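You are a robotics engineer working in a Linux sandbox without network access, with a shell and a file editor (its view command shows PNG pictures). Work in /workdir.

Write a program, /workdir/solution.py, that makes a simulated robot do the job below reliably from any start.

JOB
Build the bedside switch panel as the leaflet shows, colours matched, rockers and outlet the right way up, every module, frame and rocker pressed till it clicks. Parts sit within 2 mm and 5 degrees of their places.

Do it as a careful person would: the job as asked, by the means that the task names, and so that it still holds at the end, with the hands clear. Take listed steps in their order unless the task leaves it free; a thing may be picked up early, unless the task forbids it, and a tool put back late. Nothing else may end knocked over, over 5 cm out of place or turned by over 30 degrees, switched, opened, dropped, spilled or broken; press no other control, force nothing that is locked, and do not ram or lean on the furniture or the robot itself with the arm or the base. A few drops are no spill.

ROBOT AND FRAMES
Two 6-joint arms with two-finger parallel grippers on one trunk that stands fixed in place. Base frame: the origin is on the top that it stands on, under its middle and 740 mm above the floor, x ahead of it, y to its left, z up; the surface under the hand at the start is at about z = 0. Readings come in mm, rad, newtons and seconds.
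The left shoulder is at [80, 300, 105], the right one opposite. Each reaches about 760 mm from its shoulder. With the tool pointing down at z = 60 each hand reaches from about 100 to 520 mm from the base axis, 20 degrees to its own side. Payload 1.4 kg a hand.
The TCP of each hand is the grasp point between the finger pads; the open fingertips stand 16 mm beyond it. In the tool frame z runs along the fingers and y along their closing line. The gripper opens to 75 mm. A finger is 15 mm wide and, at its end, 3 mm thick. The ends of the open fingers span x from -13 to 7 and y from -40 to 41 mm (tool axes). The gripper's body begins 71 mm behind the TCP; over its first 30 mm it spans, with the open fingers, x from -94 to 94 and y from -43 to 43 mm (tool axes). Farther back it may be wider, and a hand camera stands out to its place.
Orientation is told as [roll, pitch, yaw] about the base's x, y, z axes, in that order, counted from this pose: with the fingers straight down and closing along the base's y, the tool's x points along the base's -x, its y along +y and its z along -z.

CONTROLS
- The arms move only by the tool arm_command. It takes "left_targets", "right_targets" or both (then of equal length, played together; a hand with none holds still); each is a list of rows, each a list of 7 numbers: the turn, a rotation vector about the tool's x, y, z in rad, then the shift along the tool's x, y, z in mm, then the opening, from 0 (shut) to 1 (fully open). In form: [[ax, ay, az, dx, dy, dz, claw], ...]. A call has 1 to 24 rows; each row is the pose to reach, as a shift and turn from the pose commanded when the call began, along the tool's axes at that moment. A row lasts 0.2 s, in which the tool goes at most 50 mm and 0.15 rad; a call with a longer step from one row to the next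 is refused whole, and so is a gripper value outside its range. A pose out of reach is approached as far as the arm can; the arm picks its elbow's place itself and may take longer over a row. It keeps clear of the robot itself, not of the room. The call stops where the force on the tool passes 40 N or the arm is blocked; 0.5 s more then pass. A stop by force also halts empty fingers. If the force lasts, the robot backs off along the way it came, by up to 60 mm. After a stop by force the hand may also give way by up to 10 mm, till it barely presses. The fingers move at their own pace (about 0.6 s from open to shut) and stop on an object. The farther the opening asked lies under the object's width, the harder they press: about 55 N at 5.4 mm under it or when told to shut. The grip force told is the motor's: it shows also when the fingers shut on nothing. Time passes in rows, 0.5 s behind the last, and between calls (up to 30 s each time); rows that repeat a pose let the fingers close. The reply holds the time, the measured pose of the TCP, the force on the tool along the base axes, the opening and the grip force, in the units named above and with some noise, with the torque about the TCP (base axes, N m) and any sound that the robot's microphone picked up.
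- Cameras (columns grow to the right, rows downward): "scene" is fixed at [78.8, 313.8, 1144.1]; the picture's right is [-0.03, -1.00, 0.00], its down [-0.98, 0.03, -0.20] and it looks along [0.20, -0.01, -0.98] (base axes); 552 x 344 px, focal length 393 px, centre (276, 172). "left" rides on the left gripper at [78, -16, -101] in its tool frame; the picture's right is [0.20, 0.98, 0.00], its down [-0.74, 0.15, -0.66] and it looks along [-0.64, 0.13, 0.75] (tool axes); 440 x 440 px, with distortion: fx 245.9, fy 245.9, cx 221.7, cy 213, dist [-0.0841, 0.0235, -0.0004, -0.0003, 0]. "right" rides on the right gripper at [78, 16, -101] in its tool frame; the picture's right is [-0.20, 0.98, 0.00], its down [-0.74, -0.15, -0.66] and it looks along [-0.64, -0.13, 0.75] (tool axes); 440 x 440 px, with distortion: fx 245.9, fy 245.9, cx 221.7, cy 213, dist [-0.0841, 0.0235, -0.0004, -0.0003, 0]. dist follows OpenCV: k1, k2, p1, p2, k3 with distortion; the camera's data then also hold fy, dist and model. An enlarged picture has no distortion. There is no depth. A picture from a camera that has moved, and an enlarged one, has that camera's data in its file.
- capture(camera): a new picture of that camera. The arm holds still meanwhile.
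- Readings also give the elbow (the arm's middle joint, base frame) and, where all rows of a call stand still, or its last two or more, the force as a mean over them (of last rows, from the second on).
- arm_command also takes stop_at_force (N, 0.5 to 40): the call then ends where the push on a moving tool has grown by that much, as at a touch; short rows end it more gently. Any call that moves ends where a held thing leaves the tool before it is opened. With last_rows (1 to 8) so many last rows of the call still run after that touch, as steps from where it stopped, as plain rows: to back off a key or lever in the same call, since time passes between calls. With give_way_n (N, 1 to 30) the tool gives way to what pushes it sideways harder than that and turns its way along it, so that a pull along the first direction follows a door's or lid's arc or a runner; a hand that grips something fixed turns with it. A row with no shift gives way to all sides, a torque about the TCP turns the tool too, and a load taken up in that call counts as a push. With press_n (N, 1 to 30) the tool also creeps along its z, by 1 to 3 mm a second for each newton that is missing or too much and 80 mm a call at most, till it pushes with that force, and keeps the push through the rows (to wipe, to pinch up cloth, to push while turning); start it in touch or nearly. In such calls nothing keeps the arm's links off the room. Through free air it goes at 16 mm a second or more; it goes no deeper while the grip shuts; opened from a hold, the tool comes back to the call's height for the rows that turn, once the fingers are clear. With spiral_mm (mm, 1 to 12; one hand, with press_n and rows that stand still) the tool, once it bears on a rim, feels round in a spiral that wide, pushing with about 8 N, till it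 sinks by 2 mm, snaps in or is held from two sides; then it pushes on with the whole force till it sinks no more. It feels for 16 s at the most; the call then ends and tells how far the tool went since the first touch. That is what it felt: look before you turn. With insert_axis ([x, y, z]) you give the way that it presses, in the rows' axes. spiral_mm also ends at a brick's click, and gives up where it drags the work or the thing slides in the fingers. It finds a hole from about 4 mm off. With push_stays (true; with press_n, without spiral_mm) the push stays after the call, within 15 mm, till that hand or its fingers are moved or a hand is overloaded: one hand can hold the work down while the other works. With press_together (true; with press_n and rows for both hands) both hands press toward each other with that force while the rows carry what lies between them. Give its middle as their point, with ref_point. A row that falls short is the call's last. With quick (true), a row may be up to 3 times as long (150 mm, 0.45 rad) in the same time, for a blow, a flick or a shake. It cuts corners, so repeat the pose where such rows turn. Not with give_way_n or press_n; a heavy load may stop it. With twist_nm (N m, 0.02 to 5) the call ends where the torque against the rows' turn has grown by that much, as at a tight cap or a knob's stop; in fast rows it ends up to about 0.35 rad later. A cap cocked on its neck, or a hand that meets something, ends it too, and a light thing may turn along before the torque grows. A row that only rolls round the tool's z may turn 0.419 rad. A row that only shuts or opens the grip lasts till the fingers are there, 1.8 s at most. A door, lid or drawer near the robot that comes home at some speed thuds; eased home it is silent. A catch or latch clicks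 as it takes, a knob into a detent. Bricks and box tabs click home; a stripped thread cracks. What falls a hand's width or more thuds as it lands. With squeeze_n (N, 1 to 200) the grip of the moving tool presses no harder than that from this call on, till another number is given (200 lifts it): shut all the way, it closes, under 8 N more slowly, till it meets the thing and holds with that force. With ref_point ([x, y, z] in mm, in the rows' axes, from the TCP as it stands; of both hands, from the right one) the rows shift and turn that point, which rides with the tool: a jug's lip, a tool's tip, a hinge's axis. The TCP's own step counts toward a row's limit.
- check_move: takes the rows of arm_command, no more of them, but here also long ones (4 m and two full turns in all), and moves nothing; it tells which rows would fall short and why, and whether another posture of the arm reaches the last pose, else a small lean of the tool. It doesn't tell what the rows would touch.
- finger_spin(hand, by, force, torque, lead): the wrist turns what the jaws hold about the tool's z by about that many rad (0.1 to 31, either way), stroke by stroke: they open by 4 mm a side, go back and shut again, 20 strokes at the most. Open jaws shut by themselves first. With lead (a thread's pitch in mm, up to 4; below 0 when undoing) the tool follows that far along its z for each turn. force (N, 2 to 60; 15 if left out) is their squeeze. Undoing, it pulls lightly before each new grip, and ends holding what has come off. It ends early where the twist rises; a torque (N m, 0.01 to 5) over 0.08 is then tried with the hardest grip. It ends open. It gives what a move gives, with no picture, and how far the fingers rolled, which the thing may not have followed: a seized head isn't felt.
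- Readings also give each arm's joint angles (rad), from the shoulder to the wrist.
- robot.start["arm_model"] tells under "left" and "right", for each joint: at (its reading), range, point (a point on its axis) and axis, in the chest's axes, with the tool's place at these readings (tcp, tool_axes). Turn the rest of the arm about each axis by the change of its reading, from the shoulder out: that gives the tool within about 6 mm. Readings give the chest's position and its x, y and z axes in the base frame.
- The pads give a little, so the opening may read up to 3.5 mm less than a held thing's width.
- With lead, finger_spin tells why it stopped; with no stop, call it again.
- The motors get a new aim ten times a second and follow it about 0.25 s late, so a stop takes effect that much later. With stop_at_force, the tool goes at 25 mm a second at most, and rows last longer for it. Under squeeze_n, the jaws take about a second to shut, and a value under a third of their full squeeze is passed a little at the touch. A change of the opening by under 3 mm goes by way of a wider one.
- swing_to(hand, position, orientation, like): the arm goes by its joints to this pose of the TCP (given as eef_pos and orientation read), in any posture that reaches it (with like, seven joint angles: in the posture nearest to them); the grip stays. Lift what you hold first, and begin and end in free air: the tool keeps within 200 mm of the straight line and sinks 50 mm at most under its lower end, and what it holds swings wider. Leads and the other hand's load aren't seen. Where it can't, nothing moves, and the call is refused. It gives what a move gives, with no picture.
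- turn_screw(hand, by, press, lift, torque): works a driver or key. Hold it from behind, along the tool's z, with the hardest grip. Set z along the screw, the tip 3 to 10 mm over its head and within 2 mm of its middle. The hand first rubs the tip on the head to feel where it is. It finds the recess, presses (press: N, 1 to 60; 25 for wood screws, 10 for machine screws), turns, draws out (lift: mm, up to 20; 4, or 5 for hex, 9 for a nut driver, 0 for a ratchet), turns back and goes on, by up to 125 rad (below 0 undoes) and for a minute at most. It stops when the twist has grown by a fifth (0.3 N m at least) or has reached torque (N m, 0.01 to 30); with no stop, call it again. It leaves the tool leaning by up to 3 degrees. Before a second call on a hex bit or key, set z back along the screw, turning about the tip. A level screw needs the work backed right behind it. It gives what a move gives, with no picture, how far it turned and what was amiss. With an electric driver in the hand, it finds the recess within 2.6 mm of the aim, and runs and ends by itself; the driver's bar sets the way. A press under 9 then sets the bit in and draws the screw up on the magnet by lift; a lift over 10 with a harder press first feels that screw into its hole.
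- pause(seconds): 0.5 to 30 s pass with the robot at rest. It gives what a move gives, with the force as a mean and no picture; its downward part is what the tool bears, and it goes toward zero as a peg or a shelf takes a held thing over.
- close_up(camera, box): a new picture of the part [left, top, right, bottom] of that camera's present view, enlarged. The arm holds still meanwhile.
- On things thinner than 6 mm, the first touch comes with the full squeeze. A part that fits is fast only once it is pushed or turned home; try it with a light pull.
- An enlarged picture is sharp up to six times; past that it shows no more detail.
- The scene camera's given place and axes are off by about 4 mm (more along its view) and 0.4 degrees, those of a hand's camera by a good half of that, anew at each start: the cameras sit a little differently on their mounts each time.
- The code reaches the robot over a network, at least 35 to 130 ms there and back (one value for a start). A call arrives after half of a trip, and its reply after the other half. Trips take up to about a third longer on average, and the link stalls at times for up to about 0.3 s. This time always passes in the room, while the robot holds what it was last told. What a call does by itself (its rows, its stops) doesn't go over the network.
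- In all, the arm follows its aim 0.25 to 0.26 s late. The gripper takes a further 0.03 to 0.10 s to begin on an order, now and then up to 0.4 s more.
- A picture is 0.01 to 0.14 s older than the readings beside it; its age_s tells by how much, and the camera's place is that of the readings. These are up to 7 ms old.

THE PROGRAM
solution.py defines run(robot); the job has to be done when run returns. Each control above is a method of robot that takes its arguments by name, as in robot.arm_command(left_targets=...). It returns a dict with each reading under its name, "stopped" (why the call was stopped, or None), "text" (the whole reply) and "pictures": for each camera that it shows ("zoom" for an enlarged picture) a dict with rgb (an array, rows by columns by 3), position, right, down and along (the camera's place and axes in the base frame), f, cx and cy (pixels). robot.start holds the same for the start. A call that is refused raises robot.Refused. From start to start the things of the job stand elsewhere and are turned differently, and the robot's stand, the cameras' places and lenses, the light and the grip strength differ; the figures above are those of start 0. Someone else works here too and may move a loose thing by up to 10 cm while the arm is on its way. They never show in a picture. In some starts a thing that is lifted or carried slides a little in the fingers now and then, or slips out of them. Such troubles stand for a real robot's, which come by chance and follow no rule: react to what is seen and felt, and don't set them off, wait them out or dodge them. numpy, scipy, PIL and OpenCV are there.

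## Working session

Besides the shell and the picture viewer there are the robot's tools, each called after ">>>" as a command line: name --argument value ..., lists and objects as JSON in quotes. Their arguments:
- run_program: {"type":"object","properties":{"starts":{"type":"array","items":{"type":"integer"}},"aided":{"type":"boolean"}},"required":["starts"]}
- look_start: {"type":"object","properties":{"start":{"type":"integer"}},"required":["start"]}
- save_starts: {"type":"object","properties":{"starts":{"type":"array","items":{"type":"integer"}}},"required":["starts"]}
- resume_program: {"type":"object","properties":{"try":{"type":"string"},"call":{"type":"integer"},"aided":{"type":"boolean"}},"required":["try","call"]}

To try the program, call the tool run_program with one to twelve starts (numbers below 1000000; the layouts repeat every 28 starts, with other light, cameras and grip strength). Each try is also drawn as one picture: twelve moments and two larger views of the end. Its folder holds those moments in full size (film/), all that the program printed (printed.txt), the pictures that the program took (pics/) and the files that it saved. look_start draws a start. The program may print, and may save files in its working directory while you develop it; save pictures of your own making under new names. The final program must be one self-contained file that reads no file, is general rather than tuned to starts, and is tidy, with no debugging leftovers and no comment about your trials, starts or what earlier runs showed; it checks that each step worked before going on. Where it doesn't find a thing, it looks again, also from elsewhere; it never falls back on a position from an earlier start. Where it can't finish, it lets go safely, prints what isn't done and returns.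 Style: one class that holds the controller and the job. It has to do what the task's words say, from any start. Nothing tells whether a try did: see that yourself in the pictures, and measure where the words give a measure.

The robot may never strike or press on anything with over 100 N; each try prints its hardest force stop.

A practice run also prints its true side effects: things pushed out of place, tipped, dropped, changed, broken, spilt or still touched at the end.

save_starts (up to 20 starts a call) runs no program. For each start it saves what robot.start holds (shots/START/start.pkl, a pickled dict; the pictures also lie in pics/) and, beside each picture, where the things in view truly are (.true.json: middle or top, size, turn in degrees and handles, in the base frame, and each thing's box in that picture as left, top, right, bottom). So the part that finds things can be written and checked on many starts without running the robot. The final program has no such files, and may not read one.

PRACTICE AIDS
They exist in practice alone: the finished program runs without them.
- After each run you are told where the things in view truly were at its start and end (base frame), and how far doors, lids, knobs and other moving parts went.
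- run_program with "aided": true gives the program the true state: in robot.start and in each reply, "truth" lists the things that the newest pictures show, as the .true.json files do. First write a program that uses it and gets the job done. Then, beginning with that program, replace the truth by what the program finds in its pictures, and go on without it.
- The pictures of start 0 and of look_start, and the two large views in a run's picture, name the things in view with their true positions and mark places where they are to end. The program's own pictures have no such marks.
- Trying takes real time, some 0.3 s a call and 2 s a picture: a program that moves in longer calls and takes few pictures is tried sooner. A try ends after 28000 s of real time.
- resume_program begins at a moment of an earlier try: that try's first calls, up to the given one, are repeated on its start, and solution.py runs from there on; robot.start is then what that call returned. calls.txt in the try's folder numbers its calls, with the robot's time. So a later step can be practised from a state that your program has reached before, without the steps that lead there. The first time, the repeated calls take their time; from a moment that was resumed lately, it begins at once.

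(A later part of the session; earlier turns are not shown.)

```bash
cd /workdir && sed -n 801,1250p solution.py
```

```text
        errors = self.state[ERRORS[hand]]
        q = solve(hand, pose(place=-errors[8:]) @ T)
        if q is None or q[2] < STRAIGHT + 0.2:
            return None
        q = q - self.joint_error(hand, q - errors[:6])
        return q if slack(q) > 0.01 else None

    def reach(self, hand, T, lean=False):
        """As aim, but it must succeed; if need be and allowed, the tool leans outward a little."""
        axis = np.cross(unit((T[:3, 3] - ROOT[hand]) * [1, 1, 0]), UP)
        for angle in (0, 0.03, 0.06, 0.1) if lean else (0,):
            q = self.aim(hand, nudge(T, np.r_[0, 0, 0, angle * axis]))
            if q is not None:
                return q
        raise RuntimeError(f"the {hand} hand does not reach there")

    # Moving.

    def resync(self, hand):
        """Makes the commanded pose known, by a short swing upward or outward from where the hand is."""
        arm = self.arms[hand]
        arm.command = self.posture(hand) + arm.bias
        for lift in ((0, 0.05, 0, 0, 0, 0), (0, 0, 0.08, 0, 0, 0)):
            q = np.clip(arm.command - lift, LOWEST + 0.03, HIGHEST - 0.03)
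            T = chain(hand, q).tool
            with suppress(self.robot.Refused):
                self.reply = self.listen(self.robot.swing_to(
                    hand=hand, position=T[:3, 3].tolist(), like=list(self.reply[f"{hand}_joint angles"]),
                    orientation=Rotation.from_matrix(T[:3, :3] @ DOWN).as_euler("xyz").tolist()))
                arm.command, arm.in_step = q, not self.reply["stopped"]
                break

    def listen(self, reply):
        """Notes the sounds in a reply: a part snaps when it is pressed home, and pops when it comes loose."""
        sounds = re.findall("snap|pop", str(reply.get("heard")).replace("click", "snap"))
        self.sounds += sounds
        self.latched += sounds.count("snap") - sounds.count("pop")
        if "pop" in sounds:
            self.loosened += [part.name for part in self.parts
                              if norm((self.box @ part.seat - self.tool(self.active))[:2, 3]) < 110]
        return reply

    @property
    def clicked(self):
        return self.sounds[-1:] == ["snap"]

    @property
    def unlatched(self):
        """How many more parts lie home than have snapped in and stayed so."""
        return sum(part.seated for part in self.parts) - self.latched

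    def targets(self, hand, path):
        """The rows that command these postures."""
        arm, turn, rows = self.arms[hand], np.zeros(3), []
        for q in path:
            shift, short = np.split(gap(pose(), inv(chain(hand, arm.command).tool) @ chain(hand, q).tool), 2)
            turn = min(short, short - 2 * np.pi * unit(short), key=lambda option: norm(option - turn))
            rows.append(np.r_[turn, shift, arm.opening / OPEN].tolist())
        return {f"{hand}_targets": rows}

    def balked(self, hand, path, reply):
        """Whether a reply tells that the robot would meet itself on a path; more room is then kept there."""
        row = re.search(r"row (\d+): the arm would meet", reply["text"])
        if row:
            q = path[int(row[1]) - 1]
            distance = self.room(hand, q, self.outline(hand), self.obstacles(hand)).robot
            self.arms[hand].balks.append((q, max(distance, 0) + 6))
        return bool(row)

    def move(self, hand, path, opening=None):
        """Plays a list of postures, each for at least one row."""
        arm = self.arms[hand]
        if not arm.in_step:
            self.resync(hand)
        arm.opening, arm.parked = arm.opening if opening is None else min(opening, OPEN), False
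        rows = [arm.command]
        for q in path:
            q = np.clip(q + arm.bias, LOWEST + 0.005, HIGHEST - 0.005)
            tools = [chain(hand, between).tool for between in np.linspace(rows[-1], q, 5)]
            steps = 4 * np.array([gap(A, B) for A, B in zip(tools, tools[1:])])
            count = max(norm(steps[:, :3], axis=1).max() / 36, norm(steps[:, 3:], axis=1).max() / 0.135)
            rows += list(np.linspace(rows[-1], q, int(count) + 2)[1:])
        for first in range(1, len(rows), 24):
            batch = rows[first:first + 24]
            self.reply, arm.command = self.listen(self.robot.arm_command(**self.targets(hand, batch))), batch[-1]
            trouble = self.reply["stopped"] or next((key for key in self.reply if "out of reach" in key), None)
            if trouble:
                self.balked(hand, batch, self.reply)
                arm.in_step = False
                raise RuntimeError(f"{hand} arm: {trouble}")

    def grip(self, hand, opening):
        self.move(hand, [self.arms[hand].command - self.arms[hand].bias] * 4, opening)

    def settle(self, hand, T, tolerance=0.5, rounds=2):
        """Brings the tool exactly to T: a fading tremor frees the joints of their friction."""
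        arm, q = self.arms[hand], self.reach(hand, T)
        for _ in range(rounds):
            self.move(hand, [q, *(q + DITHER), q, q])
            miss = gap(T, self.tool(hand))
            if norm(miss[:3] * [1, 1, 0.4]) < tolerance:
                break
            arm.bias = np.clip(arm.bias + 0.7 * (q - self.posture(hand)), -0.04, 0.04)

    def stroke(self, hand, T, heights, forces, point):
        """Takes the tool through heights above T while it bears down on a point with these forces."""
        per_newton = yielding(hand, self.reach(hand, T), point)
        path = [self.reach(hand, lifted(T, height)) + force * per_newton
                for height, force in zip(*np.broadcast_arrays(heights, forces))]
        self.move(hand, path + path[-1:] * 2)

    def bear_down(self, hand, T, point):
        """Presses at T, harder step by step, and eases off at the first sound: more can spring a catch again."""
        count = len(self.sounds)
        for force in FORCES:
            self.stroke(hand, T, [0.5], force, point)
            if len(self.sounds) > count:
                break
        self.stroke(hand, T, max(gap(T, self.tool(hand))[2], 0), [force / 2, force / 5, 0.5], point)

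    # Keeping clear.

    def outline(self, hand, opening=0):
        """Balls in the tool frame around the hand, opened at least so far, and around what it holds."""
        arm = self.arms[hand]
        balls = hand_balls(hand, round(max(opening, self.width(hand))))
        return np.r_[balls, np.c_[apply(arm.held, arm.load.corners), np.zeros(8)]] if arm.load else balls

    def cruise(self):
        return max([CRUISE] + [apply(part.pose, part.corners)[:, 2].max() + 20 for part in self.loose()])

    def obstacles(self, hand, parked=False):
        """Balls around the camera mast and the other arm, as it stands or once it is parked."""
        other = HANDS[hand == "left"]
        arm = self.true_arm(other, PARKED if parked else self.posture(other))
        return np.concatenate([MAST, *arm_balls(arm, hand_balls(other, OPEN))])

    def room(self, hand, q, balls, obstacles, blocks=()):
        """The hand's distances: from the robot, from the blocks, from the sides and the far edge of the
        kit's area, and from the table (height: of all of it; bulk: of all but the fingers)."""
        wrist, upper, fore = arm_balls(self.true_arm(hand, q), balls)
        x, y, z, radius = np.r_[wrist, upper[-1:]].T
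        high = z - radius > HIGH - 10
        left = np.where(high, max(self.limits.left, 400), self.limits.left)
        right = np.where(high, min(self.limits.right, -400), self.limits.right)
        side, far = (np.minimum(left - y, y - right) - radius).min(), (self.limits.far + 0.4 * z - x - radius).min()
        as_read = arm_balls(chain(hand, q), balls)
        robot = min(ball_distance(*as_read[:2]), *(block_distance(as_read[0], *foot) for foot in FEET),
                    ball_distance(wrist, upper) + 5, ball_distance(np.r_[wrist, upper], obstacles) - 10,
                    ball_distance(fore, obstacles))
        robot -= sum(extra * np.exp(-4 * norm(q - balk) ** 2) for balk, extra in self.arms[hand].balks)
        return Record(robot=robot, blocks=min((block_distance(wrist, *block) for block in blocks), default=np.inf),
                      side=side, far=far, least=min(robot, side, far),
                      height=(z - radius).min(), bulk=(z - radius)[radius > 2].min())

    def way_out(self, hand, q, room):
        """Postures that lead from q up to cruising height, aslant only where the robot is in the way, and then
        away from what is near."""
        def shifted(step):
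            near = solve(hand, pose(place=step) @ chain(hand, path[-1]).tool)
            if near is None or near[2] < STRAIGHT + 0.2:
                near = path[-1] - [0, 0.04, 0, 0, 0, 0]
            return np.clip(near, LOWEST + 0.03, HIGHEST - 0.03)

        path = [q]
        height = self.cruise() if self.limits.right < self.tool(hand, q)[1, 3] < self.limits.left else HIGH
        while room(path[-1]).height < height and len(path) < 15:
            rise = UP * min(18, height + 1 - room(path[-1]).height)
            tight = room(path[-1]).height > 15 and room(shifted(rise)).robot < 1
            steps = rise + 12 * np.r_[np.eye(2, 3), -np.eye(2, 3)] if tight else [rise]
            path.append(max(map(shifted, steps), key=lambda near: room(near).robot))
        while room(path[-1]).least < 12 and len(path) < 25:
            best = max(map(shifted, 20 * np.r_[np.eye(3), -np.eye(3)[:2]]), key=lambda near: room(near).least)
            if room(best).least < room(path[-1]).least + 2:
                break
            path.append(best)
        return path

    def route(self, hand, start, goal, balls):
        """The way up from one posture, and the way across and down to another, bent till it is clear."""
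        def room(q):
            return self.room(hand, q, balls, obstacles)

        def lacks(postures):
            return np.array([max(0, wanted - r.least, cruise - 4 - r.height) for r in map(room, postures)])

        def cost(postures, lack):
            return lack.sum() + 20 * (np.diff(postures, axis=0) ** 2).sum()

        obstacles, cruise, random = self.obstacles(hand), self.cruise(), self.random
        out, back = self.way_out(hand, start, room), self.way_out(hand, goal, room)
        wanted = min(10, room(out[-1]).least, room(back[-1]).least) - 2
        path = np.linspace(out[-1], back[-1], int(np.abs(out[-1] - back[-1]).max() / 0.12) + 3)
        lack, along = lacks(path), np.linspace(0, 1, len(path))
        for _ in range(300):
            if lack.max() < 1:
                break
            bump = np.interp(along, (0, along[1:-1][lack[1:-1].argmax()], 1), (0, 1, 0)) ** random.uniform(0.5, 3)
            change = random.normal(0, [1, 1, 1, 1, 1, 3]) * random.choice([0.03, 0.15]) * (random.random(6) < 0.6)
            trial = np.clip(path + bump[:, None] * change, LOWEST + 0.01, HIGHEST - 0.01)
            trial_lack = lacks(trial)
            if cost(trial, trial_lack) < cost(path, lack):
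                path, lack = trial, trial_lack
        if lack.max() > 8:
            raise RuntimeError(f"there is no clear way for the {hand} arm")
        return out[1:], [*path[1:], *back[-2::-1], goal]

    def travel(self, hand, goal, opening=None, depth=0.0):
        """Moves to a posture in free air, once the robot agrees to the way and to going down by a depth there.

        An empty hand may change its opening once it is up.
        """
        if not self.arms[hand].in_step:
            self.resync(hand)
        balls, low = self.outline(hand, opening or 0), solve(hand, lifted(chain(hand, goal).tool, -depth))
        for _ in range(4):
            up, onward = self.route(hand, self.posture(hand), goal, balls)
            path = thinned(np.array(up + onward + ([] if low is None else [low])), 24)
            if not self.balked(hand, path, self.robot.check_move(**self.targets(hand, path))):
                break
            if min(self.room(hand, q, balls, self.obstacles(hand)).robot for q in path[-2:]) < -2:
                raise RuntimeError("the arm would meet the robot there")
        if opening is not None and up:
            self.move(hand, up)
            up = []
        self.move(hand, up + onward, opening)

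    def park(self, hand):
        self.travel(hand, PARKED)
        self.arms[hand].parked = True

    def make_room(self, hand):
        """Hands the work to this arm, and parks the other if it has worked or is over the kit."""
        other = HANDS[hand == "left"]
        over = self.box_found and self.limits.right - 120 < self.tool(other)[1, 3] < self.limits.left + 120
        if not self.arms[other].parked and (over or other == self.active):
            self.park(other)
        self.active = hand

    # Looking.

    def lens(self, hand, q):
        """The hand's camera at posture q, without a picture."""
        return Record(**{**vars(self.arms[hand].lens), "T": self.tool(hand, q) @ self.arms[hand].lens.T})

    def look(self, hand, centre=None, radius=None):
        """A picture from the hand's camera; given a centre, a close-up of the ball around it."""
        arm, q = self.arms[hand], self.posture(hand)
        if centre is None:
            picture = self.listen(self.robot.capture(camera=hand))["pictures"][hand]
        else:
            lens = self.lens(hand, q)
            half = np.clip(lens.f * radius / norm(centre - lens.T[:3, 3]), 40, lens.size.min() / 2 - 1)
            middle = np.clip(project(lens, centre), half, lens.size - half)
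            box = [int(edge) for edge in np.r_[middle - half, middle + half]]
            picture = self.listen(self.robot.close_up(camera=hand, box=box))["pictures"]["zoom"]
        view = make_view(picture, inv(chain(hand, q).tool) @ camera_pose(picture))
        view.T[:3, 3] += 0 if arm.shift is None else arm.shift
        solids = hand_solids(self.width(hand))
        view.hand, view.mount, view.hand_shape, view.hidden = hand, view.T, shape(solids), hidden_by(view, solids)
        view.close_ups = []
        self.align(view)
        return view

    def enlarged(self, view, points):
        """A close-up that shows these points of the newest view, taken now unless there is one already."""
        for close_up in view.close_ups:
            if in_sight(close_up, points).all():
                return close_up
        middle = points.mean(axis=0)
        view.close_ups.append(self.look(view.hand, middle, max(0.37 * norm(middle - view.T[:3, 3]), 80)))
        return view.close_ups[-1]

    def align(self, view):
        """Sets the newest view where the present estimate puts the hand."""
        view.tool = self.tool(view.hand)
        view.T, view.fingers = view.tool @ view.mount, [(view.hand_shape, view.tool)]

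    def measure_mount(self, hand):
        """Finds from a picture of the open fingers how the camera really sits on the hand."""
        view = self.look(hand, apply(self.tool(hand), (-10, 0, -8)), 68)
        seen = fit(view, view.hand_shape, view.tool, spread(view.tool, 2.2, 0.002), rounds=4)
        if seen.score > 0.3:
            self.arms[hand].shift = -(inv(view.tool) @ seen.T)[:3, 3]

    @property
    def box(self):
        return flat(*self.state[BOX])

    def panel(self):
        """The shape of the box with the parts that have clicked home."""
        return joined([(self.bare_box, np.eye(4))] + [(part.shape, part.seat) for part in self.parts if part.seated])

    def uncertainty(self, view, T, is_box=False):
        """How errors of the state would shift a thing at T as the view shows it, and that shift's covariance."""
        errors = self.state[ERRORS[view.hand]]
        H = np.zeros((6, len(self.state)))
        H[:, ERRORS[view.hand]] = -sensitivity(view.hand, self.posture(view.hand) + errors[:6], T[:3, 3] - errors[8:])
        H[[0, 1, 5], BOX] = np.eye(3) * is_box
        return H, H @ self.doubt @ H.T + spread(T, 1.0, 0.006, view.tool[:3, 3])

    def learn(self, view, seen):
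        """Refines the estimate of the box and of the arm's errors from a fit; gives the box as seen."""
        H, covariance = self.uncertainty(view, self.box, is_box=True)
        gain, in_hand = self.doubt @ H.T @ inv(covariance + seen.covariance), inv(view.tool) @ seen.T
        self.state += gain @ gap(self.box, seen.T)
        self.doubt -= gain @ H @ self.doubt
        self.arms[view.hand].calibrated = True
        self.align(view)
        for part in self.parts:
            self.update_pose(part)
        return view.tool @ in_hand

    def sight_box(self, view, front=None):
        """Measures the box where it is expected; None if it doesn't show there."""
        self.doubt[BOX, BOX] += np.diag([1.0, 1.0, 0.004]) ** 2
        covariance = self.uncertainty(view, self.box, is_box=True)[1]
        seen = fit(view, self.panel(), self.box, covariance, view.fingers, front, rounds=4)
        return self.learn(view, seen) if seen.score > 0.42 and seen.length > 450 else None

    def find_box(self, view):
        """Searches a whole picture for the box."""
        model, yaws = self.panel(), np.arange(-np.pi, 0, 0.09)
        guesses = candidates(view, skin(model, BOX_SIZE, 3.0, 0.05), 6, yaws, 3, view.T[1, 3], 520)
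        fits = [fit(view, model, T, spread(T, (18, 6, 6), (0.03, 0.03, 0.05)), view.fingers, rounds=4, limit=300)
                for _, guess in guesses for T in (guess, guess @ flat(0, 0, np.pi))]
        best = max((seen for seen in fits if seen.length > 250), key=lambda seen: seen.score, default=None)
        if best and best.score > 0.45 and best.length > 1100:
            self.state[BOX] = *best.T[:2, 3], yaw_of(best.T)
            self.doubt[BOX, :] = self.doubt[:, BOX] = 0
            self.doubt[BOX, BOX] = np.diag([100, 100, 0.3]) ** 2
            self.box_found = True
            self.learn(view, best)

    def surroundings(self, part, near, reach):
        """The shapes and poses of the known things around a place, but for this part."""
        things = [(other.shape, other.pose) for other in self.loose()
                  if other is not part and norm(other.pose[:2, 3] - near[:2]) < reach + other.size[1] / 2]
        by_box = block_distance(np.array([(*near[:2], 5, reach)]), self.box, BOX_SIZE) < 0
        return things + [(self.panel(), self.box)] * int(by_box)

    def recognise(self, view, part, guess, shift, turn, lean=0.003):
        """Measures a part that lies near the guess, give or take a shift, a turn and a lean; None if it doesn't."""
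        def rated(seen):
            """A frame's hole shows what it lies on, and only a part's face has a pattern to go by."""
            seen.patterned = seen.T[2, 2] > 0.7 and (part.kind != "frame" or lean < 0.01)
            seen.alike = likeness(view, part, seen.T) if seen.patterned else 0.56
            seen.merit = 2 * seen.score + seen.alike
            return seen

        def fitted(T, tilt):
            shifts, turns = (shift, shift, 0.3 + 30 * lean), (tilt, tilt, turn)
            own = spread(pose(place=T[:3, 3]), shifts, turns, apply(T, part.middle))
            return rated(fit(view, part.shape, T, self.uncertainty(view, T)[1] + own, others, limit=300))

        others = view.fingers + self.surroundings(part, apply(guess, part.middle), 70)
        first = fitted(guess, lean)
        if lean > 0.01:
            lying = fitted(levelled(part, first.T), 0.05 if part.kind == "module" else 0.01)
            first = lying if lying.merit > first.merit - 0.15 else first
        turned = [first.T @ flat(0, 0, k * QUARTER) for k in range(1, 4 // len(part.turns)) if first.patterned]
        seen = max([first] + [rated(fit(view, part.shape, T, spread(T, 1.5, 0.02), others, limit=300))
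                              for T in turned if likeness(view, part, T) > 0.25], key=lambda seen: seen.merit)
        rivals = [likeness(view, other, seen.T) for other in self.parts if seen.patterned and other.size == part.size]
        if seen.score < 0.37 or seen.merit < 1.3 or seen.alike < max([0.3] + rivals) - 0.02:
            return None
        level = seen.T[2, 2] > 0.995 and seen.T[2, 3] < 9
        return Record(part=part, merit=seen.merit, hand=view.hand, q=self.posture(view.hand), level=level,
                      eye=view.mount[:3, 3], T=inv(view.tool) @ seen.T, seen=seen.T)

    def note(self, sighting):
        """Takes a sighting as a part's pose. One that lies in its place is pressed; after two vain presses, it
        counts as loose, and is put in anew."""
        part = sighting.part
        part.placed, part.box = part.presses < 2 and self.in_place(part, inv(self.box) @ sighting.seen), None
        part.pose, part.sighting = None, None if part.placed else sighting
        self.update_pose(part)

    def in_place(self, part, T):
        misses = [gap(part.seat @ flat(0, 0, turn * QUARTER), T) for turn in part.turns]
        return any(norm(miss[:2]) < 2.5 and miss[2] < part.inside and norm(miss[3:]) < 0.12 for miss in misses)

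    def lose(self, part, near):
        part.last_seen, part.pose, part.sighting, part.placed = near, None, None, False

    def update_pose(self, part):
        """Puts a part where it was last seen; one that stands on the table is put on it along that line of sight."""
        if part.sighting:
            tool = self.tool(part.sighting.hand, part.sighting.q)
            eye, T = apply(tool, part.sighting.eye), tool @ part.sighting.T
            ray = apply(T, part.face * UP) - eye
            part.pose = flat(*(eye + ray * (part.face - eye[2]) / ray[2])[:2], yaw_of(T)) if part.sighting.level else T

    def loose(self):
        return [part for part in self.parts if part.pose is not None]

    def blocks(self, but=None):
        """The poses and sizes of what stands on the table."""
        box = [(self.box, (*BOX_SIZE[:2], 20)), (self.box, (347, 89, PLATE))]
        box += [(self.box @ part.seat, part.size) for part in self.parts if part.seated]
        return box + [(part.pose, part.size) for part in self.loose() if part is not but] + self.taken_spots

    def occupied(self, T):
        return any(block_distance(np.array([[*T[:2, 3], 5, 8]]), *block) < 0 for block in self.blocks())

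    def scan(self, view):
        """Searches a whole picture for missing parts that stand on the table, and checks each find in a close-up."""
        missing = [part for part in self.parts if part.pose is None and not part.placed]
        frames = [part for part in missing if part.kind == "frame"]
        sightings = []
        for part in [part for part in missing if part.kind != "frame"] + frames[:1]:
            yaws = np.arange(0, 2 * np.pi / len(part.turns), np.pi / 12)
            for score, guess in candidates(view, part.skin, 3, yaws, 6, self.box[1, 3], 440):
                corners = apply(guess, np.c_[rect(0, 0, *np.add(part.size[:2], 10)), np.full(4, part.face)])
                if score > 0.42 and not self.occupied(guess) and in_sight(view, corners).all():
                    sightings.append(self.recognise(self.enlarged(view, corners), part, guess, 4, 0.15))
        for sighting in sorted(filter(None, sightings), key=lambda sighting: -sighting.merit):
            if sighting.part.kind == "frame":
                sighting.part = next((frame for frame in frames if frame.pose is None), frames[0])
            if sighting.part.pose is None and not self.occupied(sighting.seen):
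                self.note(sighting)

    def hunt(self, view, part, near, reach):
        """Searches a whole picture for a part that may lie any way up around a place; None if it doesn't show."""
        scene = joined([(self.bare_box, lifted(self.box, -100))] + self.surroundings(part, near, 1.5 * reach))
        sightings = [self.recognise(self.enlarged(view, apply(guess, part.corners)), part, guess, 4, 0.12, 0.12)
                     for guess in stray_poses(view, part, scene, near, reach, 6)
                     if in_sight(view, apply(guess, part.corners)).mean() > 0.7]
        return max(filter(None, sightings), key=lambda sighting: sighting.merit, default=None)

    def vantage(self, hands, cells, weights):
        """The high posture from which one of these hands sees the most of the weighted cells."""
        options = []
        for hand in hands:
            balls, obstacles = self.outline(hand, OPEN), self.obstacles(hand, parked=True)
            for side, turn, pitch in product((1, -1), np.arange(-1.2, 1.3, 0.2), (0, 0.16)):
                q = VANTAGE * [1, 1, 1, 1, side, side] + [turn + self.random.uniform(-0.1, 0.1), 0, pitch, pitch, 0, 0]
                if self.room(hand, q, balls, obstacles).least > 10:
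                    lens = self.lens(hand, q)
                    pixels = project(lens, cells)
                    shown = within(lens, pixels, 25) & (pixels[:, 1] < 170 + 0.5 * np.abs(pixels[:, 0] - 220))
                    shown &= norm(cells[:, :2] - lens.T[:2, 3], axis=1) < 360
                    gain = (weights * shown).sum() * (1.0 if hand == self.active else 0.6)
                    options.append((gain, hand, q, shown))
        return max(options, key=lambda option: option[0])[1:]

    def overviews(self, count, hands=HANDS, near=None):
        """Whole pictures of the table, or of a place on it, from one high posture after another."""
        cells = np.stack(np.meshgrid(np.arange(50, 610, 25), np.arange(-500, 900, 25), 20), axis=-1).reshape(-1, 3)
        unseen = np.ones(len(cells))
```

```bash
cd /workdir && sed -n 1251,1719p solution.py
```

```text
        for _ in range(count):
            if near is not None:
                weights = np.exp(-norm(cells[:, :2] - near[:2], axis=1) / 70)
            elif self.box_found:
                weights = np.abs(cells[:, 1] - self.box[1, 3]) < 400
            else:
                weights = (np.abs(cells[:, 0] - 270) < 100) & (np.abs(cells[:, 1] - 200) < 400)
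            hand, q, shown = self.vantage(hands, cells, weights * unseen)
            unseen[shown] *= 0.15
            arm = self.arms[hand]
            self.make_room(hand)
            self.travel(hand, q, None if arm.load else OPEN if arm.shift is None else 0)
            if arm.shift is None and not arm.load:
                self.measure_mount(hand)
                self.grip(hand, 0)
            view = self.look(hand)
            view.tones = tones(view)
            if not self.box_found or self.sight_box(view) is None:
                self.find_box(view)
            if self.box_found:
                yield view

    def survey(self):
        """Finds the box and the parts. The frames go to the gangs in the order in which they lie."""
        for view in self.overviews(12):
            self.scan(view)
            self.set_limits()
            if len(self.loose()) == len(self.parts):
                break
        frames = [part for part in self.loose() if part.kind == "frame"]
        row = sorted(frames, key=lambda frame: self.box[1, 0] * frame.pose[1, 3])
        for frame, found in zip(frames, [(frame.pose, frame.sighting) for frame in row]):
            frame.pose, frame.sighting = found

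    def search(self, part):
        """Looks for a part around the place where it was last seen, and then all over the table."""
        for near, count in ((part.last_seen, 0 if part.last_seen is None else 4), (None, 10)):
            for tries, view in enumerate(self.overviews(count, near=near)):
                self.scan(view)
                if part.pose is None and near is not None:
                    sighting = self.hunt(view, part, near, 150 + 30 * tries)
                    if sighting:
                        self.note(sighting)
                if part.pose is not None or part.placed:
                    return
        raise RuntimeError("it is nowhere to be seen")

    def set_limits(self):
        """The hands keep to the area that the kit takes up, as nothing else is known to be free."""
        y = [part.pose[1, 3] for part in self.loose()] + [self.box[1, 3] - 250, self.box[1, 3] + 250]
        x = [part.pose[0, 3] for part in self.loose() if part.kind == "frame"] + [self.box[0, 3] + 150]
        self.limits = Record(left=max(y) + MARGIN, right=min(y) - MARGIN, far=max(x) + 48)

    # Choosing grasps and places.

    def effort(self, hand, T, rise, balls, obstacles, blocks=(), force=0.0):
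        """How awkward it is to work at T and up to a rise above it; infinite where it can't be done."""
        low = self.aim(hand, T)
        high = None if low is None else self.aim(hand, lifted(T, rise))
        if high is None:
            return np.inf
        tight = min(slack(low), slack(high), slack(low + force * yielding(hand, low, T[:3, 3])) + 0.05)
        room = self.room(hand, low, balls, obstacles, blocks)
        inside = min(self.limits.left - T[1, 3], T[1, 3] - self.limits.right, MARGIN)
        if tight < 0.045 or room.robot < 1.5 or room.blocks < -5 or room.bulk < 6 or room.side < inside - MARGIN - 10:
            return np.inf
        return (3 * lean_of(T) + 8 * max(0, 0.15 - tight) + 0.2 * max(0, 12 - min(room.robot, room.blocks))
                + 3 * max(0, 1.5 - room.blocks) + 0.3 * max(0, -room.side, -room.far))

    def seating(self, hand, part, grip, width, obstacles):
        """The least effort to seat a part with the tool at pose grip on it, and the part's pose in the box then.

        The fingers must close square on it, and keep off the side on which it has a neighbour.
        """
        tilt, closing = np.arctan2(-grip[2, 0], -grip[2, 2]), np.abs(grip[:3, 1])
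        square = closing[1] > 0.995 or (closing[0] > 0.995 and part.size[0] > 40)
        options = [(np.inf, None)]
        if square and -0.48 < tilt < 0.63 and apply(grip, TIP)[:, 2].min() > part.grip - 5:
            for goal in (part.seat @ flat(0, 0, turn * QUARTER) for turn in part.turns):
                if (goal @ grip - part.seat)[0, 3] > -25:
                    effort = self.effort(hand, self.box @ goal @ grip, part.entry + 10, hand_balls(hand, width),
                                         obstacles, force=22)
                    options.append((effort + 3 * abs(tilt), goal))
        return min(options, key=lambda option: option[0])

    def ways(self, part):
        """Each hand and grasp for a part, with the effort that is left once it is held so: by the best way
        (rest), and by way of the table (detour). What has been tried on this part counts against them."""
        ways = []
        for hand in HANDS:
            obstacles = self.obstacles(hand, parked=True)
            for grasp in part.grasps:
                toll = sum(0.3 + 2 * np.exp(-norm(gap(way.grasp.T, grasp.T)[3:]) / 0.4)
                           for way in part.tried if way.hand == hand) + 0.7 * (hand != self.active)
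                ways.append(Record(hand=hand, grasp=grasp, obstacles=obstacles, toll=toll,
                                   rest=toll + self.seating(hand, part, grasp.T, grasp.width, obstacles)[0]))
        least = min(way.rest for way in ways)
        if least == np.inf:
            raise RuntimeError("no hand reaches its place")
        for way in ways:
            way.detour = way.toll + least + REGRASP + FLIP * way.grasp.flips
            way.rest = min(way.rest, way.detour)
        return ways

    def best_way(self, ways, T, blocks, bound=np.inf, skews=SKEWS):
        """The way to pick up a part at T that leaves the least effort in all, if that is under the bound.

        A grasp may be skew; it then serves only to move the part.
        """
        blocks = [(P, size) for P, size in blocks if norm(P[:2, 3] - T[:2, 3]) < 190 + size[0] / 2]
        ways = [way for way in ways if T[2, :3] @ way.grasp.T[:3, 2] < -0.55]
        best = None
        for (yaw, roll), way in product(skews, ways):
            rest = way.detour + 1 + 4 * abs(yaw) + 10 * abs(roll) if yaw or roll else way.rest
            G = T @ way.grasp.T
            unsafe = abs(yaw) > way.grasp.skew or (roll and way.grasp.width > 22)
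            if unsafe or rest + 3 * lean_of(G) - abs(3 * roll) >= bound:
                continue
            pad, along = apply(G, PAD), unit(np.cross(G[:3, 1], UP))
            G = pose(place=pad) @ nudge(flat(0, 0, yaw), np.r_[0, 0, 0, roll * along]) @ pose(place=-pad) @ G
            for spare, toll in ((20, 0), (10, 2)):
                opening = round(min(way.grasp.width + spare + 30 * abs(yaw), OPEN))
                if rest + toll + 3 * lean_of(G) < bound:
                    effort = rest + toll + self.effort(way.hand, G, HOVER, hand_balls(way.hand, opening),
                                                       way.obstacles, blocks)
                    if effort < bound:
                        bound, best = effort, Record(**vars(way), grip=inv(T) @ G, opening=opening, effort=effort)
        return best

    def free_spot(self, hand, ways):
        """How to put the held part down for a better grasp: its pose when let go, and when it has settled."""
        arm, blocks, obstacles = self.arms[hand], self.blocks(), self.obstacles(hand, parked=True)
        part, grip, balls = arm.load, inv(arm.held), hand_balls(hand, round(self.width(hand) + 18))
        radius, onward = np.hypot(*part.size[:2]) / 2 + 22, min(ways, key=lambda way: way.rest).hand
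        spots = [(x, y) for x in np.arange(135, self.limits.far - radius, 35)
                 for y in np.arange(self.limits.right + MARGIN, self.limits.left - MARGIN, 35)
                 if min(block_distance(np.array([(x, y, 5, radius)]), *block) for block in blocks) > 0]
        spots.sort(key=lambda spot: sum(abs(norm(spot - ROOT[user][:2]) - 330) for user in (hand, onward))
                   + 0.3 * norm(spot - (self.box @ part.seat)[:2, 3]))
        for landing in landings(part, grip):
            usable = [way for way in ways if landing.stance[2] @ way.grasp.T[:3, 2] < -0.6]
            least = min(way.rest + 3 * lean_of(landing.stance @ way.grasp.T[:3, :3]) for way in usable)
            best, bound = None, least + 9
            for count, (x, y) in enumerate(spots):
                if best and bound < least + 3 * lean_of(landing.turn @ grip[:3, :3]) + 0.15 * count + 0.3:
                    break
                for yaw in np.arange(0, 2 * np.pi, np.pi / 8):
                    T, settled = (resting(part, rz(yaw) @ R, x, y) for R in (landing.turn, landing.stance))
                    effort = self.effort(hand, T @ grip, HOVER, balls, obstacles, blocks)
                    if effort + least < bound:
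                        effort += abs(self.aim(hand, T @ grip)[5]) / 4
                        way = self.best_way(usable, settled, blocks, bound - effort, SKEWS[:1])
                        best, bound = ((T, settled), effort + way.effort) if way else (best, bound)
            if best:
                return best
        raise RuntimeError("there is no free spot for it")

    # The steps of the job.

    def take(self, part):
        """Picks a part up, unless it turns out to lie otherwise than was thought."""
        way, expected = self.best_way(self.ways(part), part.pose, self.blocks(but=part)), part.pose
        if way is None:
            self.lose(part, apply(expected, part.middle))
            raise RuntimeError("there is no grasp for it")
        hand, arm = way.hand, self.arms[way.hand]
        if not arm.calibrated:
            any(arm.calibrated for _ in self.overviews(4, [hand], self.box[:3, 3]))
            return
        self.make_room(hand)
        part.tried.append(way)
        self.travel(hand, self.reach(hand, lifted(expected @ way.grip, HOVER)), way.opening, HOVER)
        seen = self.sight_part(hand, part)
        change = None if part.pose is None else gap(expected @ way.grip, part.pose @ way.grip)
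        if change is None or norm(change[:3]) > 15 or norm(change[3:]) > 0.25:
            return
        T = seen @ way.grip
        self.settle(hand, lifted(T, 14), tolerance=1.5)
        self.stroke(hand, T, np.linspace(12, -1.2, 7), 0.2, T[:3, 3])
        if gap(T, self.tool(hand))[2] > 4:
            raise RuntimeError("the fingers met something")
        self.grip(hand, 0)
        if abs(self.width(hand) - way.grasp.width) > 8.5:
            self.grip(hand, way.opening)
            raise RuntimeError("the fingers missed it")
        arm.load, arm.width, arm.source, arm.insertions = part, self.width(hand), seen, 0
        arm.held = arm.taken = inv(self.tool(hand)) @ T @ inv(way.grasp.T)
        self.lose(part, apply(seen, part.middle))
        if part.kind == "rocker" and self.in_place(part, inv(self.box) @ seen):
            self.twist_off(hand, T)
        else:
            self.stroke(hand, T, np.linspace(4, HOVER, 4), 0, T[:3, 3])
        self.sight_load(hand, self.surroundings(part, part.last_seen, 100))

    def twist_off(self, hand, T):
        """Draws the held rocker off its module. A loose module comes along, till a twist jams it in its hole."""
        pad = apply(T, PAD)
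        twisted = pose(place=pad) @ flat(0, 0, -np.copysign(0.14, self.posture(hand)[5])) @ pose(place=-pad) @ T
        self.stroke(hand, T, [4, 8, 10, 10], 0, pad)
        for pull in range(0, 19, 3):
            self.stroke(hand, twisted, [10, 10], -pull, pad)
            if gap(T, self.tool(hand))[2] > 16:
                break
        if self.unlatched < 0:
            self.stroke(hand, T, [10, 7, 4, 1], 2, pad)
            self.release(hand, T)
            raise RuntimeError("it doesn't come off its module")
        self.stroke(hand, T, [HOVER], 0, pad)

    def sight_part(self, hand, part):
        """Measures a loose part from close by; gives its pose as seen from there, if it is found."""
        guess, middle = part.pose, apply(part.pose, part.middle)
        view = self.look(hand, middle, part.size[1] / 2 + 40)
        if guess[2, 2] == 1:
            sighting = self.recognise(view, part, guess, 4, 0.08)
        else:
            sighting = self.recognise(view, part, guess, 5, 0.12, 0.1)
        if sighting is None:
            view = self.look(hand)
            view.tones = tones(view)
            sighting = self.hunt(view, part, middle, 100)
        if sighting is None:
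            return self.lose(part, middle)
        self.note(sighting)
        return sighting.seen

    def sight_load(self, hand, others):
        """Measures how the held part sits in the fingers, where it may have slid; gives the close-up."""
        def attempt(step, shift, turn):
            T = view.tool @ pose(place=PAD) @ nudge(pose(), np.r_[0, 0, 0, step]) @ pose(place=-PAD) @ arm.taken
            covariance = spread(pose(view.tool[:3, :3], T[:3, 3]), shift, turn, apply(view.tool, PAD))
            return fit(view, arm.load.shape, T, covariance, view.fingers + others, limit=300)

        arm = self.arms[hand]
        view = self.look(hand, (self.tool(hand) @ arm.held)[:3, 3], 60 + 0.4 * arm.load.size[1])
        seen = attempt((0, 0, 0), (1.5, 1, 1.5), (0.015, 0.02, 0.015))
        for step in ((0, 0, 0), (0, 0, 0.2), (0, 0, -0.2), (0, 0.3, 0), (0, -0.3, 0)):
            if seen.score < 0.5 or not any(step):
                slid = attempt(step, (6, 1, 5), (0.03, 0.12, 0.07))
                seen = max(seen, Record(**vars(slid), slid=True), key=lambda s: s.score - 0.06 * hasattr(s, "slid"))
        if seen.score < 0.32:
            arm.insertions += 1
            raise RuntimeError("it doesn't show in the hand")
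        arm.held = inv(view.tool) @ seen.T
        arm.taken = arm.held if hasattr(seen, "slid") else arm.taken
        return view

    def put_down(self, hand, spot, settled):
        """Lowers the held part to a spot till it bears on something, and lets go."""
        arm, part = self.arms[hand], self.arms[hand].load
        T = spot @ inv(arm.held)
        self.travel(hand, self.reach(hand, lifted(T, HOVER), lean=True), depth=HOVER)
        self.stroke(hand, T, np.linspace(HOVER - 3, -3, 10), np.linspace(0, 3, 10), spot[:3, 3])
        if gap(T, self.tool(hand))[2] > 8 and spot is not arm.source and len(self.taken_spots) < 3:
            self.taken_spots.append((flat(*spot[:2, 3]), (70, 70, 36)))
            raise RuntimeError("the spot for it is not free")
        self.stroke(hand, self.tool(hand), [0], 0.5, spot[:3, 3])
        self.let_go(hand, 18)
        part.pose = settled

    def let_go(self, hand, wider):
        self.grip(hand, self.arms[hand].width + wider)
        self.arms[hand].load = None

    def line_up(self, hand, goal, box):
        """Brings the held part just over its place, by close-ups of both; gives the box as seen from there."""
        arm = self.arms[hand]
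        for attempt in range(5):
            self.settle(hand, lifted(box @ goal @ inv(arm.held), arm.load.entry + 5))
            view = self.sight_load(hand, [(self.panel(), box)])
            held = view.tool @ arm.held
            seen = fit(view, self.panel(), box, spread(box, 2, 0.01, held[:3, 3]), view.fingers, (arm.load.shape, held))
            if seen.score < 0.42:
                raise RuntimeError("the box is not where it was")
            box, miss = seen.T, gap(seen.T @ goal, held)
            if norm(miss[:2]) < 0.5 + 0.1 * attempt and norm(miss[3:]) < 0.03:
                break
        return box

    def insert(self, hand, goal):
        """Lowers the held part into its place, presses a module in as far as the grip allows, and lets go."""
        arm, part = self.arms[hand], self.arms[hand].load
        arm.insertions += 1
        self.travel(hand, self.reach(hand, lifted(self.box @ goal @ inv(arm.held), part.entry + 16), lean=True))
        view = self.sight_load(hand, [(self.panel(), self.box)])
        box = self.sight_box(view, (part.shape, view.tool @ arm.held))
        if box is None:
            self.box_found = False
            raise RuntimeError("the box is not where it was")
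        self.sounds, heights = [], np.r_[np.arange(part.entry + 4, part.low, -1.1), part.low, part.low]
        for _ in range(3):
            box = self.line_up(hand, goal, box)
            T, centre = box @ goal @ inv(arm.held), (box @ goal)[:3, 3]
            self.stroke(hand, T, heights, np.r_[np.full(len(heights) - 2, 0.5), part.push / 2, part.push], centre)
            if self.clicked or gap(T, self.tool(hand))[2] < part.inside:
                break
            self.stroke(hand, T, [part.inside + 3, part.entry + 5], 0, centre)
        else:
            raise RuntimeError("it doesn't go in")
        if part.kind == "module":
            self.stroke(hand, T, np.linspace(part.low, 2, 9), np.linspace(3, 1.5, 9), centre)
            if not self.clicked:
                self.bear_down(hand, T, centre)
        self.release(hand, T, box)

    def release(self, hand, T, box=None):
        """Leaves the held part in its place, and lifts the hand off it."""
        part = self.arms[hand].load
        self.let_go(hand, 8.5)
        part.placed, part.box, part.presses = True, box, 0
        self.stroke(hand, T, [6, 12, 18], 0, T[:3, 3])
        part.seated = self.clicked

    def approach(self, part, box):
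        """Brings a hand over a part that lies in its place; gives the hand and its pose on the part."""
        def effort(option):
            hand, grip = option
            T = box @ part.seat @ grip
            return (self.effort(hand, T, 16, hand_balls(hand, part.span), self.obstacles(hand, parked=True), force=25)
                    + (3 * norm(gap(self.tool(hand), T)[3:]) if hand == self.active else 20))

        turns = range(4) if part.size[0] > 40 else (0, 2)
        grips = [finger_pose(turn, tilt, part.face) for turn in turns for tilt in TILTS[:6]]
        hand, grip = min(product(HANDS, grips), key=effort)
        over = lifted(box @ part.seat @ grip, 16)
        self.make_room(hand)
        step = gap(self.tool(hand), over)
        if norm(step[:2]) > 45 or norm(step[3:]) > 0.45:
            self.travel(hand, self.reach(hand, over), part.span)
        self.move(hand, [self.reach(hand, over)], part.span)
        return hand, grip

    def inspect(self, hand, part):
        """Looks whether a part lies in its place. One that lies flush and has borne pressing thrice is home."""
        guess = lifted(self.box @ part.seat, part.low / 3)
        view = self.look(hand, guess[:3, 3], 60 + 0.4 * part.size[1])
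        box = self.sight_box(view, (part.shape, guess))
        if box is None:
            self.box_found = False
            raise RuntimeError("the box is not where it was")
        sighting = self.recognise(view, part, lifted(box @ part.seat, part.low / 3), 2, 0.05, 0.08)
        if sighting is None:
            return self.lose(part, guess[:3, 3])
        T = inv(box) @ sighting.seen
        if part.presses > 1 and self.in_place(part, T) and gap(part.seat, T)[2] < 2.5:
            part.seated = part.presses > 2
        else:
            self.note(sighting)
        part.box = box

    def press(self, part):
        """Presses on a part that lies in its place; without a measure of the box from close by, it looks first."""
        hand, grip = self.approach(part, self.box if part.box is None else part.box)
        if part.box is None:
            return self.inspect(hand, part)
        T, centre = part.box @ part.seat @ grip, (part.box @ part.seat)[:3, 3]
        self.settle(hand, lifted(T, 14), tolerance=2)
        self.stroke(hand, T, np.linspace(12, 2, 8), 0, centre)
        if not self.clicked:
            self.bear_down(hand, T, centre)
        self.stroke(hand, T, [3, 8, 16], 0, centre)
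        part.presses, part.box, part.seated = part.presses + 1, None, part.seated or self.clicked
        return None

    def deliver(self, hand, part):
        """Takes the held part to its place, or to the table if it needs another grasp or isn't yet due."""
        arm = self.arms[hand]
        ways = self.ways(arm.load)
        effort, goal = self.seating(hand, arm.load, inv(arm.held), round(arm.width), self.obstacles(hand))
        if arm.load is part and arm.insertions < 3 and effort < min(way.detour - way.toll for way in ways) + 1:
            self.insert(hand, goal)
        else:
            self.put_down(hand, *self.free_spot(hand, ways))

    def advance(self, part):
        """Takes the next step toward seating a part."""
        hand, arm = self.active, self.arms[self.active]
        if arm.load and self.width(hand) < arm.width - 8:
            arm.load = None
            self.lose(part, self.tool(hand)[:3, 3] * [1, 1, 0] + 30 * UP)
        if arm.load is part and self.clicked:
            self.release(hand, self.tool(hand))
        elif not self.box_found:
            any(self.overviews(6, [hand] if arm.load else HANDS, self.box[:3, 3]))
        elif arm.load:
            self.deliver(hand, part)
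        elif part.placed:
            self.press(part)
        elif part.pose is None:
            self.search(part)
        else:
            self.take(part)

    def seat(self, part):
        """Works on a part till it has clicked home, or till too much has gone wrong."""
        self.sounds, troubles = [], 0
        for _ in range(60):
            try:
                self.advance(part)
            except (RuntimeError, self.robot.Refused) as trouble:
                print(f"{part.name}: {trouble}")
                troubles += 1
            if part.seated or troubles > MOST_TROUBLES:
                break

    def mend(self, part):
        """If something has come loose while a part was seated, presses on those around it till one snaps.

        What is left is the module under a rocker, whose catch takes only once the rocker is off again.
        """
        covered = [self.module_under(other).name for other in self.parts if other.seated and other.kind == "rocker"]
        for other in sorted(self.parts, key=lambda other: norm(other.seat - part.seat))[1:]:
            if self.unlatched > 0 and other.seated and other.name in self.loosened and other.name not in covered:
                with suppress(RuntimeError, self.robot.Refused):
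                    other.box, self.sounds = self.box, []
                    self.press(other)
        if self.unlatched > 0 and part.kind == "rocker" and part.removals < 2:
            self.remove(part)
        if self.unlatched > 0:
            self.unsure.append(part.name)
        self.latched, self.loosened = self.latched + self.unlatched, []

    def module_under(self, rocker):
        return next(part for part in self.parts if part.seat[0, 3] == rocker.seat[0, 3])

    def remove(self, rocker):
        """Takes a rocker off, so that its module and then the rocker are due again."""
        module = self.module_under(rocker)
        rocker.seated, rocker.placed, rocker.presses, rocker.pose = False, False, 2, self.box @ rocker.seat
        module.seated, module.placed, module.presses, module.box = False, True, 0, self.box
        rocker.removals += 1
        for _ in range(4):
            with suppress(RuntimeError, self.robot.Refused):
                if rocker.pose is not None:
                    self.take(rocker)
        if self.arms[self.active].load is not rocker:
            self.lose(rocker, None)
            module.seated, rocker.placed, rocker.presses, rocker.box = True, True, 0, None

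    def build(self):
        """Seats the parts in their order."""
        for _ in range(3):
            with suppress(RuntimeError, self.robot.Refused):
                self.survey()
                break
        while part := next((part for part in self.parts if not part.seated), None):
            self.seat(part)
            if not part.seated:
                break
            self.mend(part)

    def finish(self):
        """Puts back what is still held, withdraws, and tells what is left undone."""
        arm = self.arms[self.active]
        for _ in range(3):
            with suppress(RuntimeError, self.robot.Refused):
                if arm.load:
                    self.put_down(self.active, arm.source, arm.source)
                self.travel(self.active, self.vantage([self.active], self.box[None, :3, 3], 1)[1], 0)
                break
        undone = [part.name for part in self.parts if not part.seated]
        undone += [f"a catch at or beside the {name}" for name in self.unsure]
        print("Not done: " + ", ".join(undone) if undone else "The panel is built.")


def run(robot):
    builder = PanelBuilder(robot)
    builder.build()
    builder.finish()
```

```bash
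cd /workdir && cp solution.py old/solution_037.py && grep -n "truth\|open(\|pickle\|imwrite" solution.py | head
```

```text
(no output)
```

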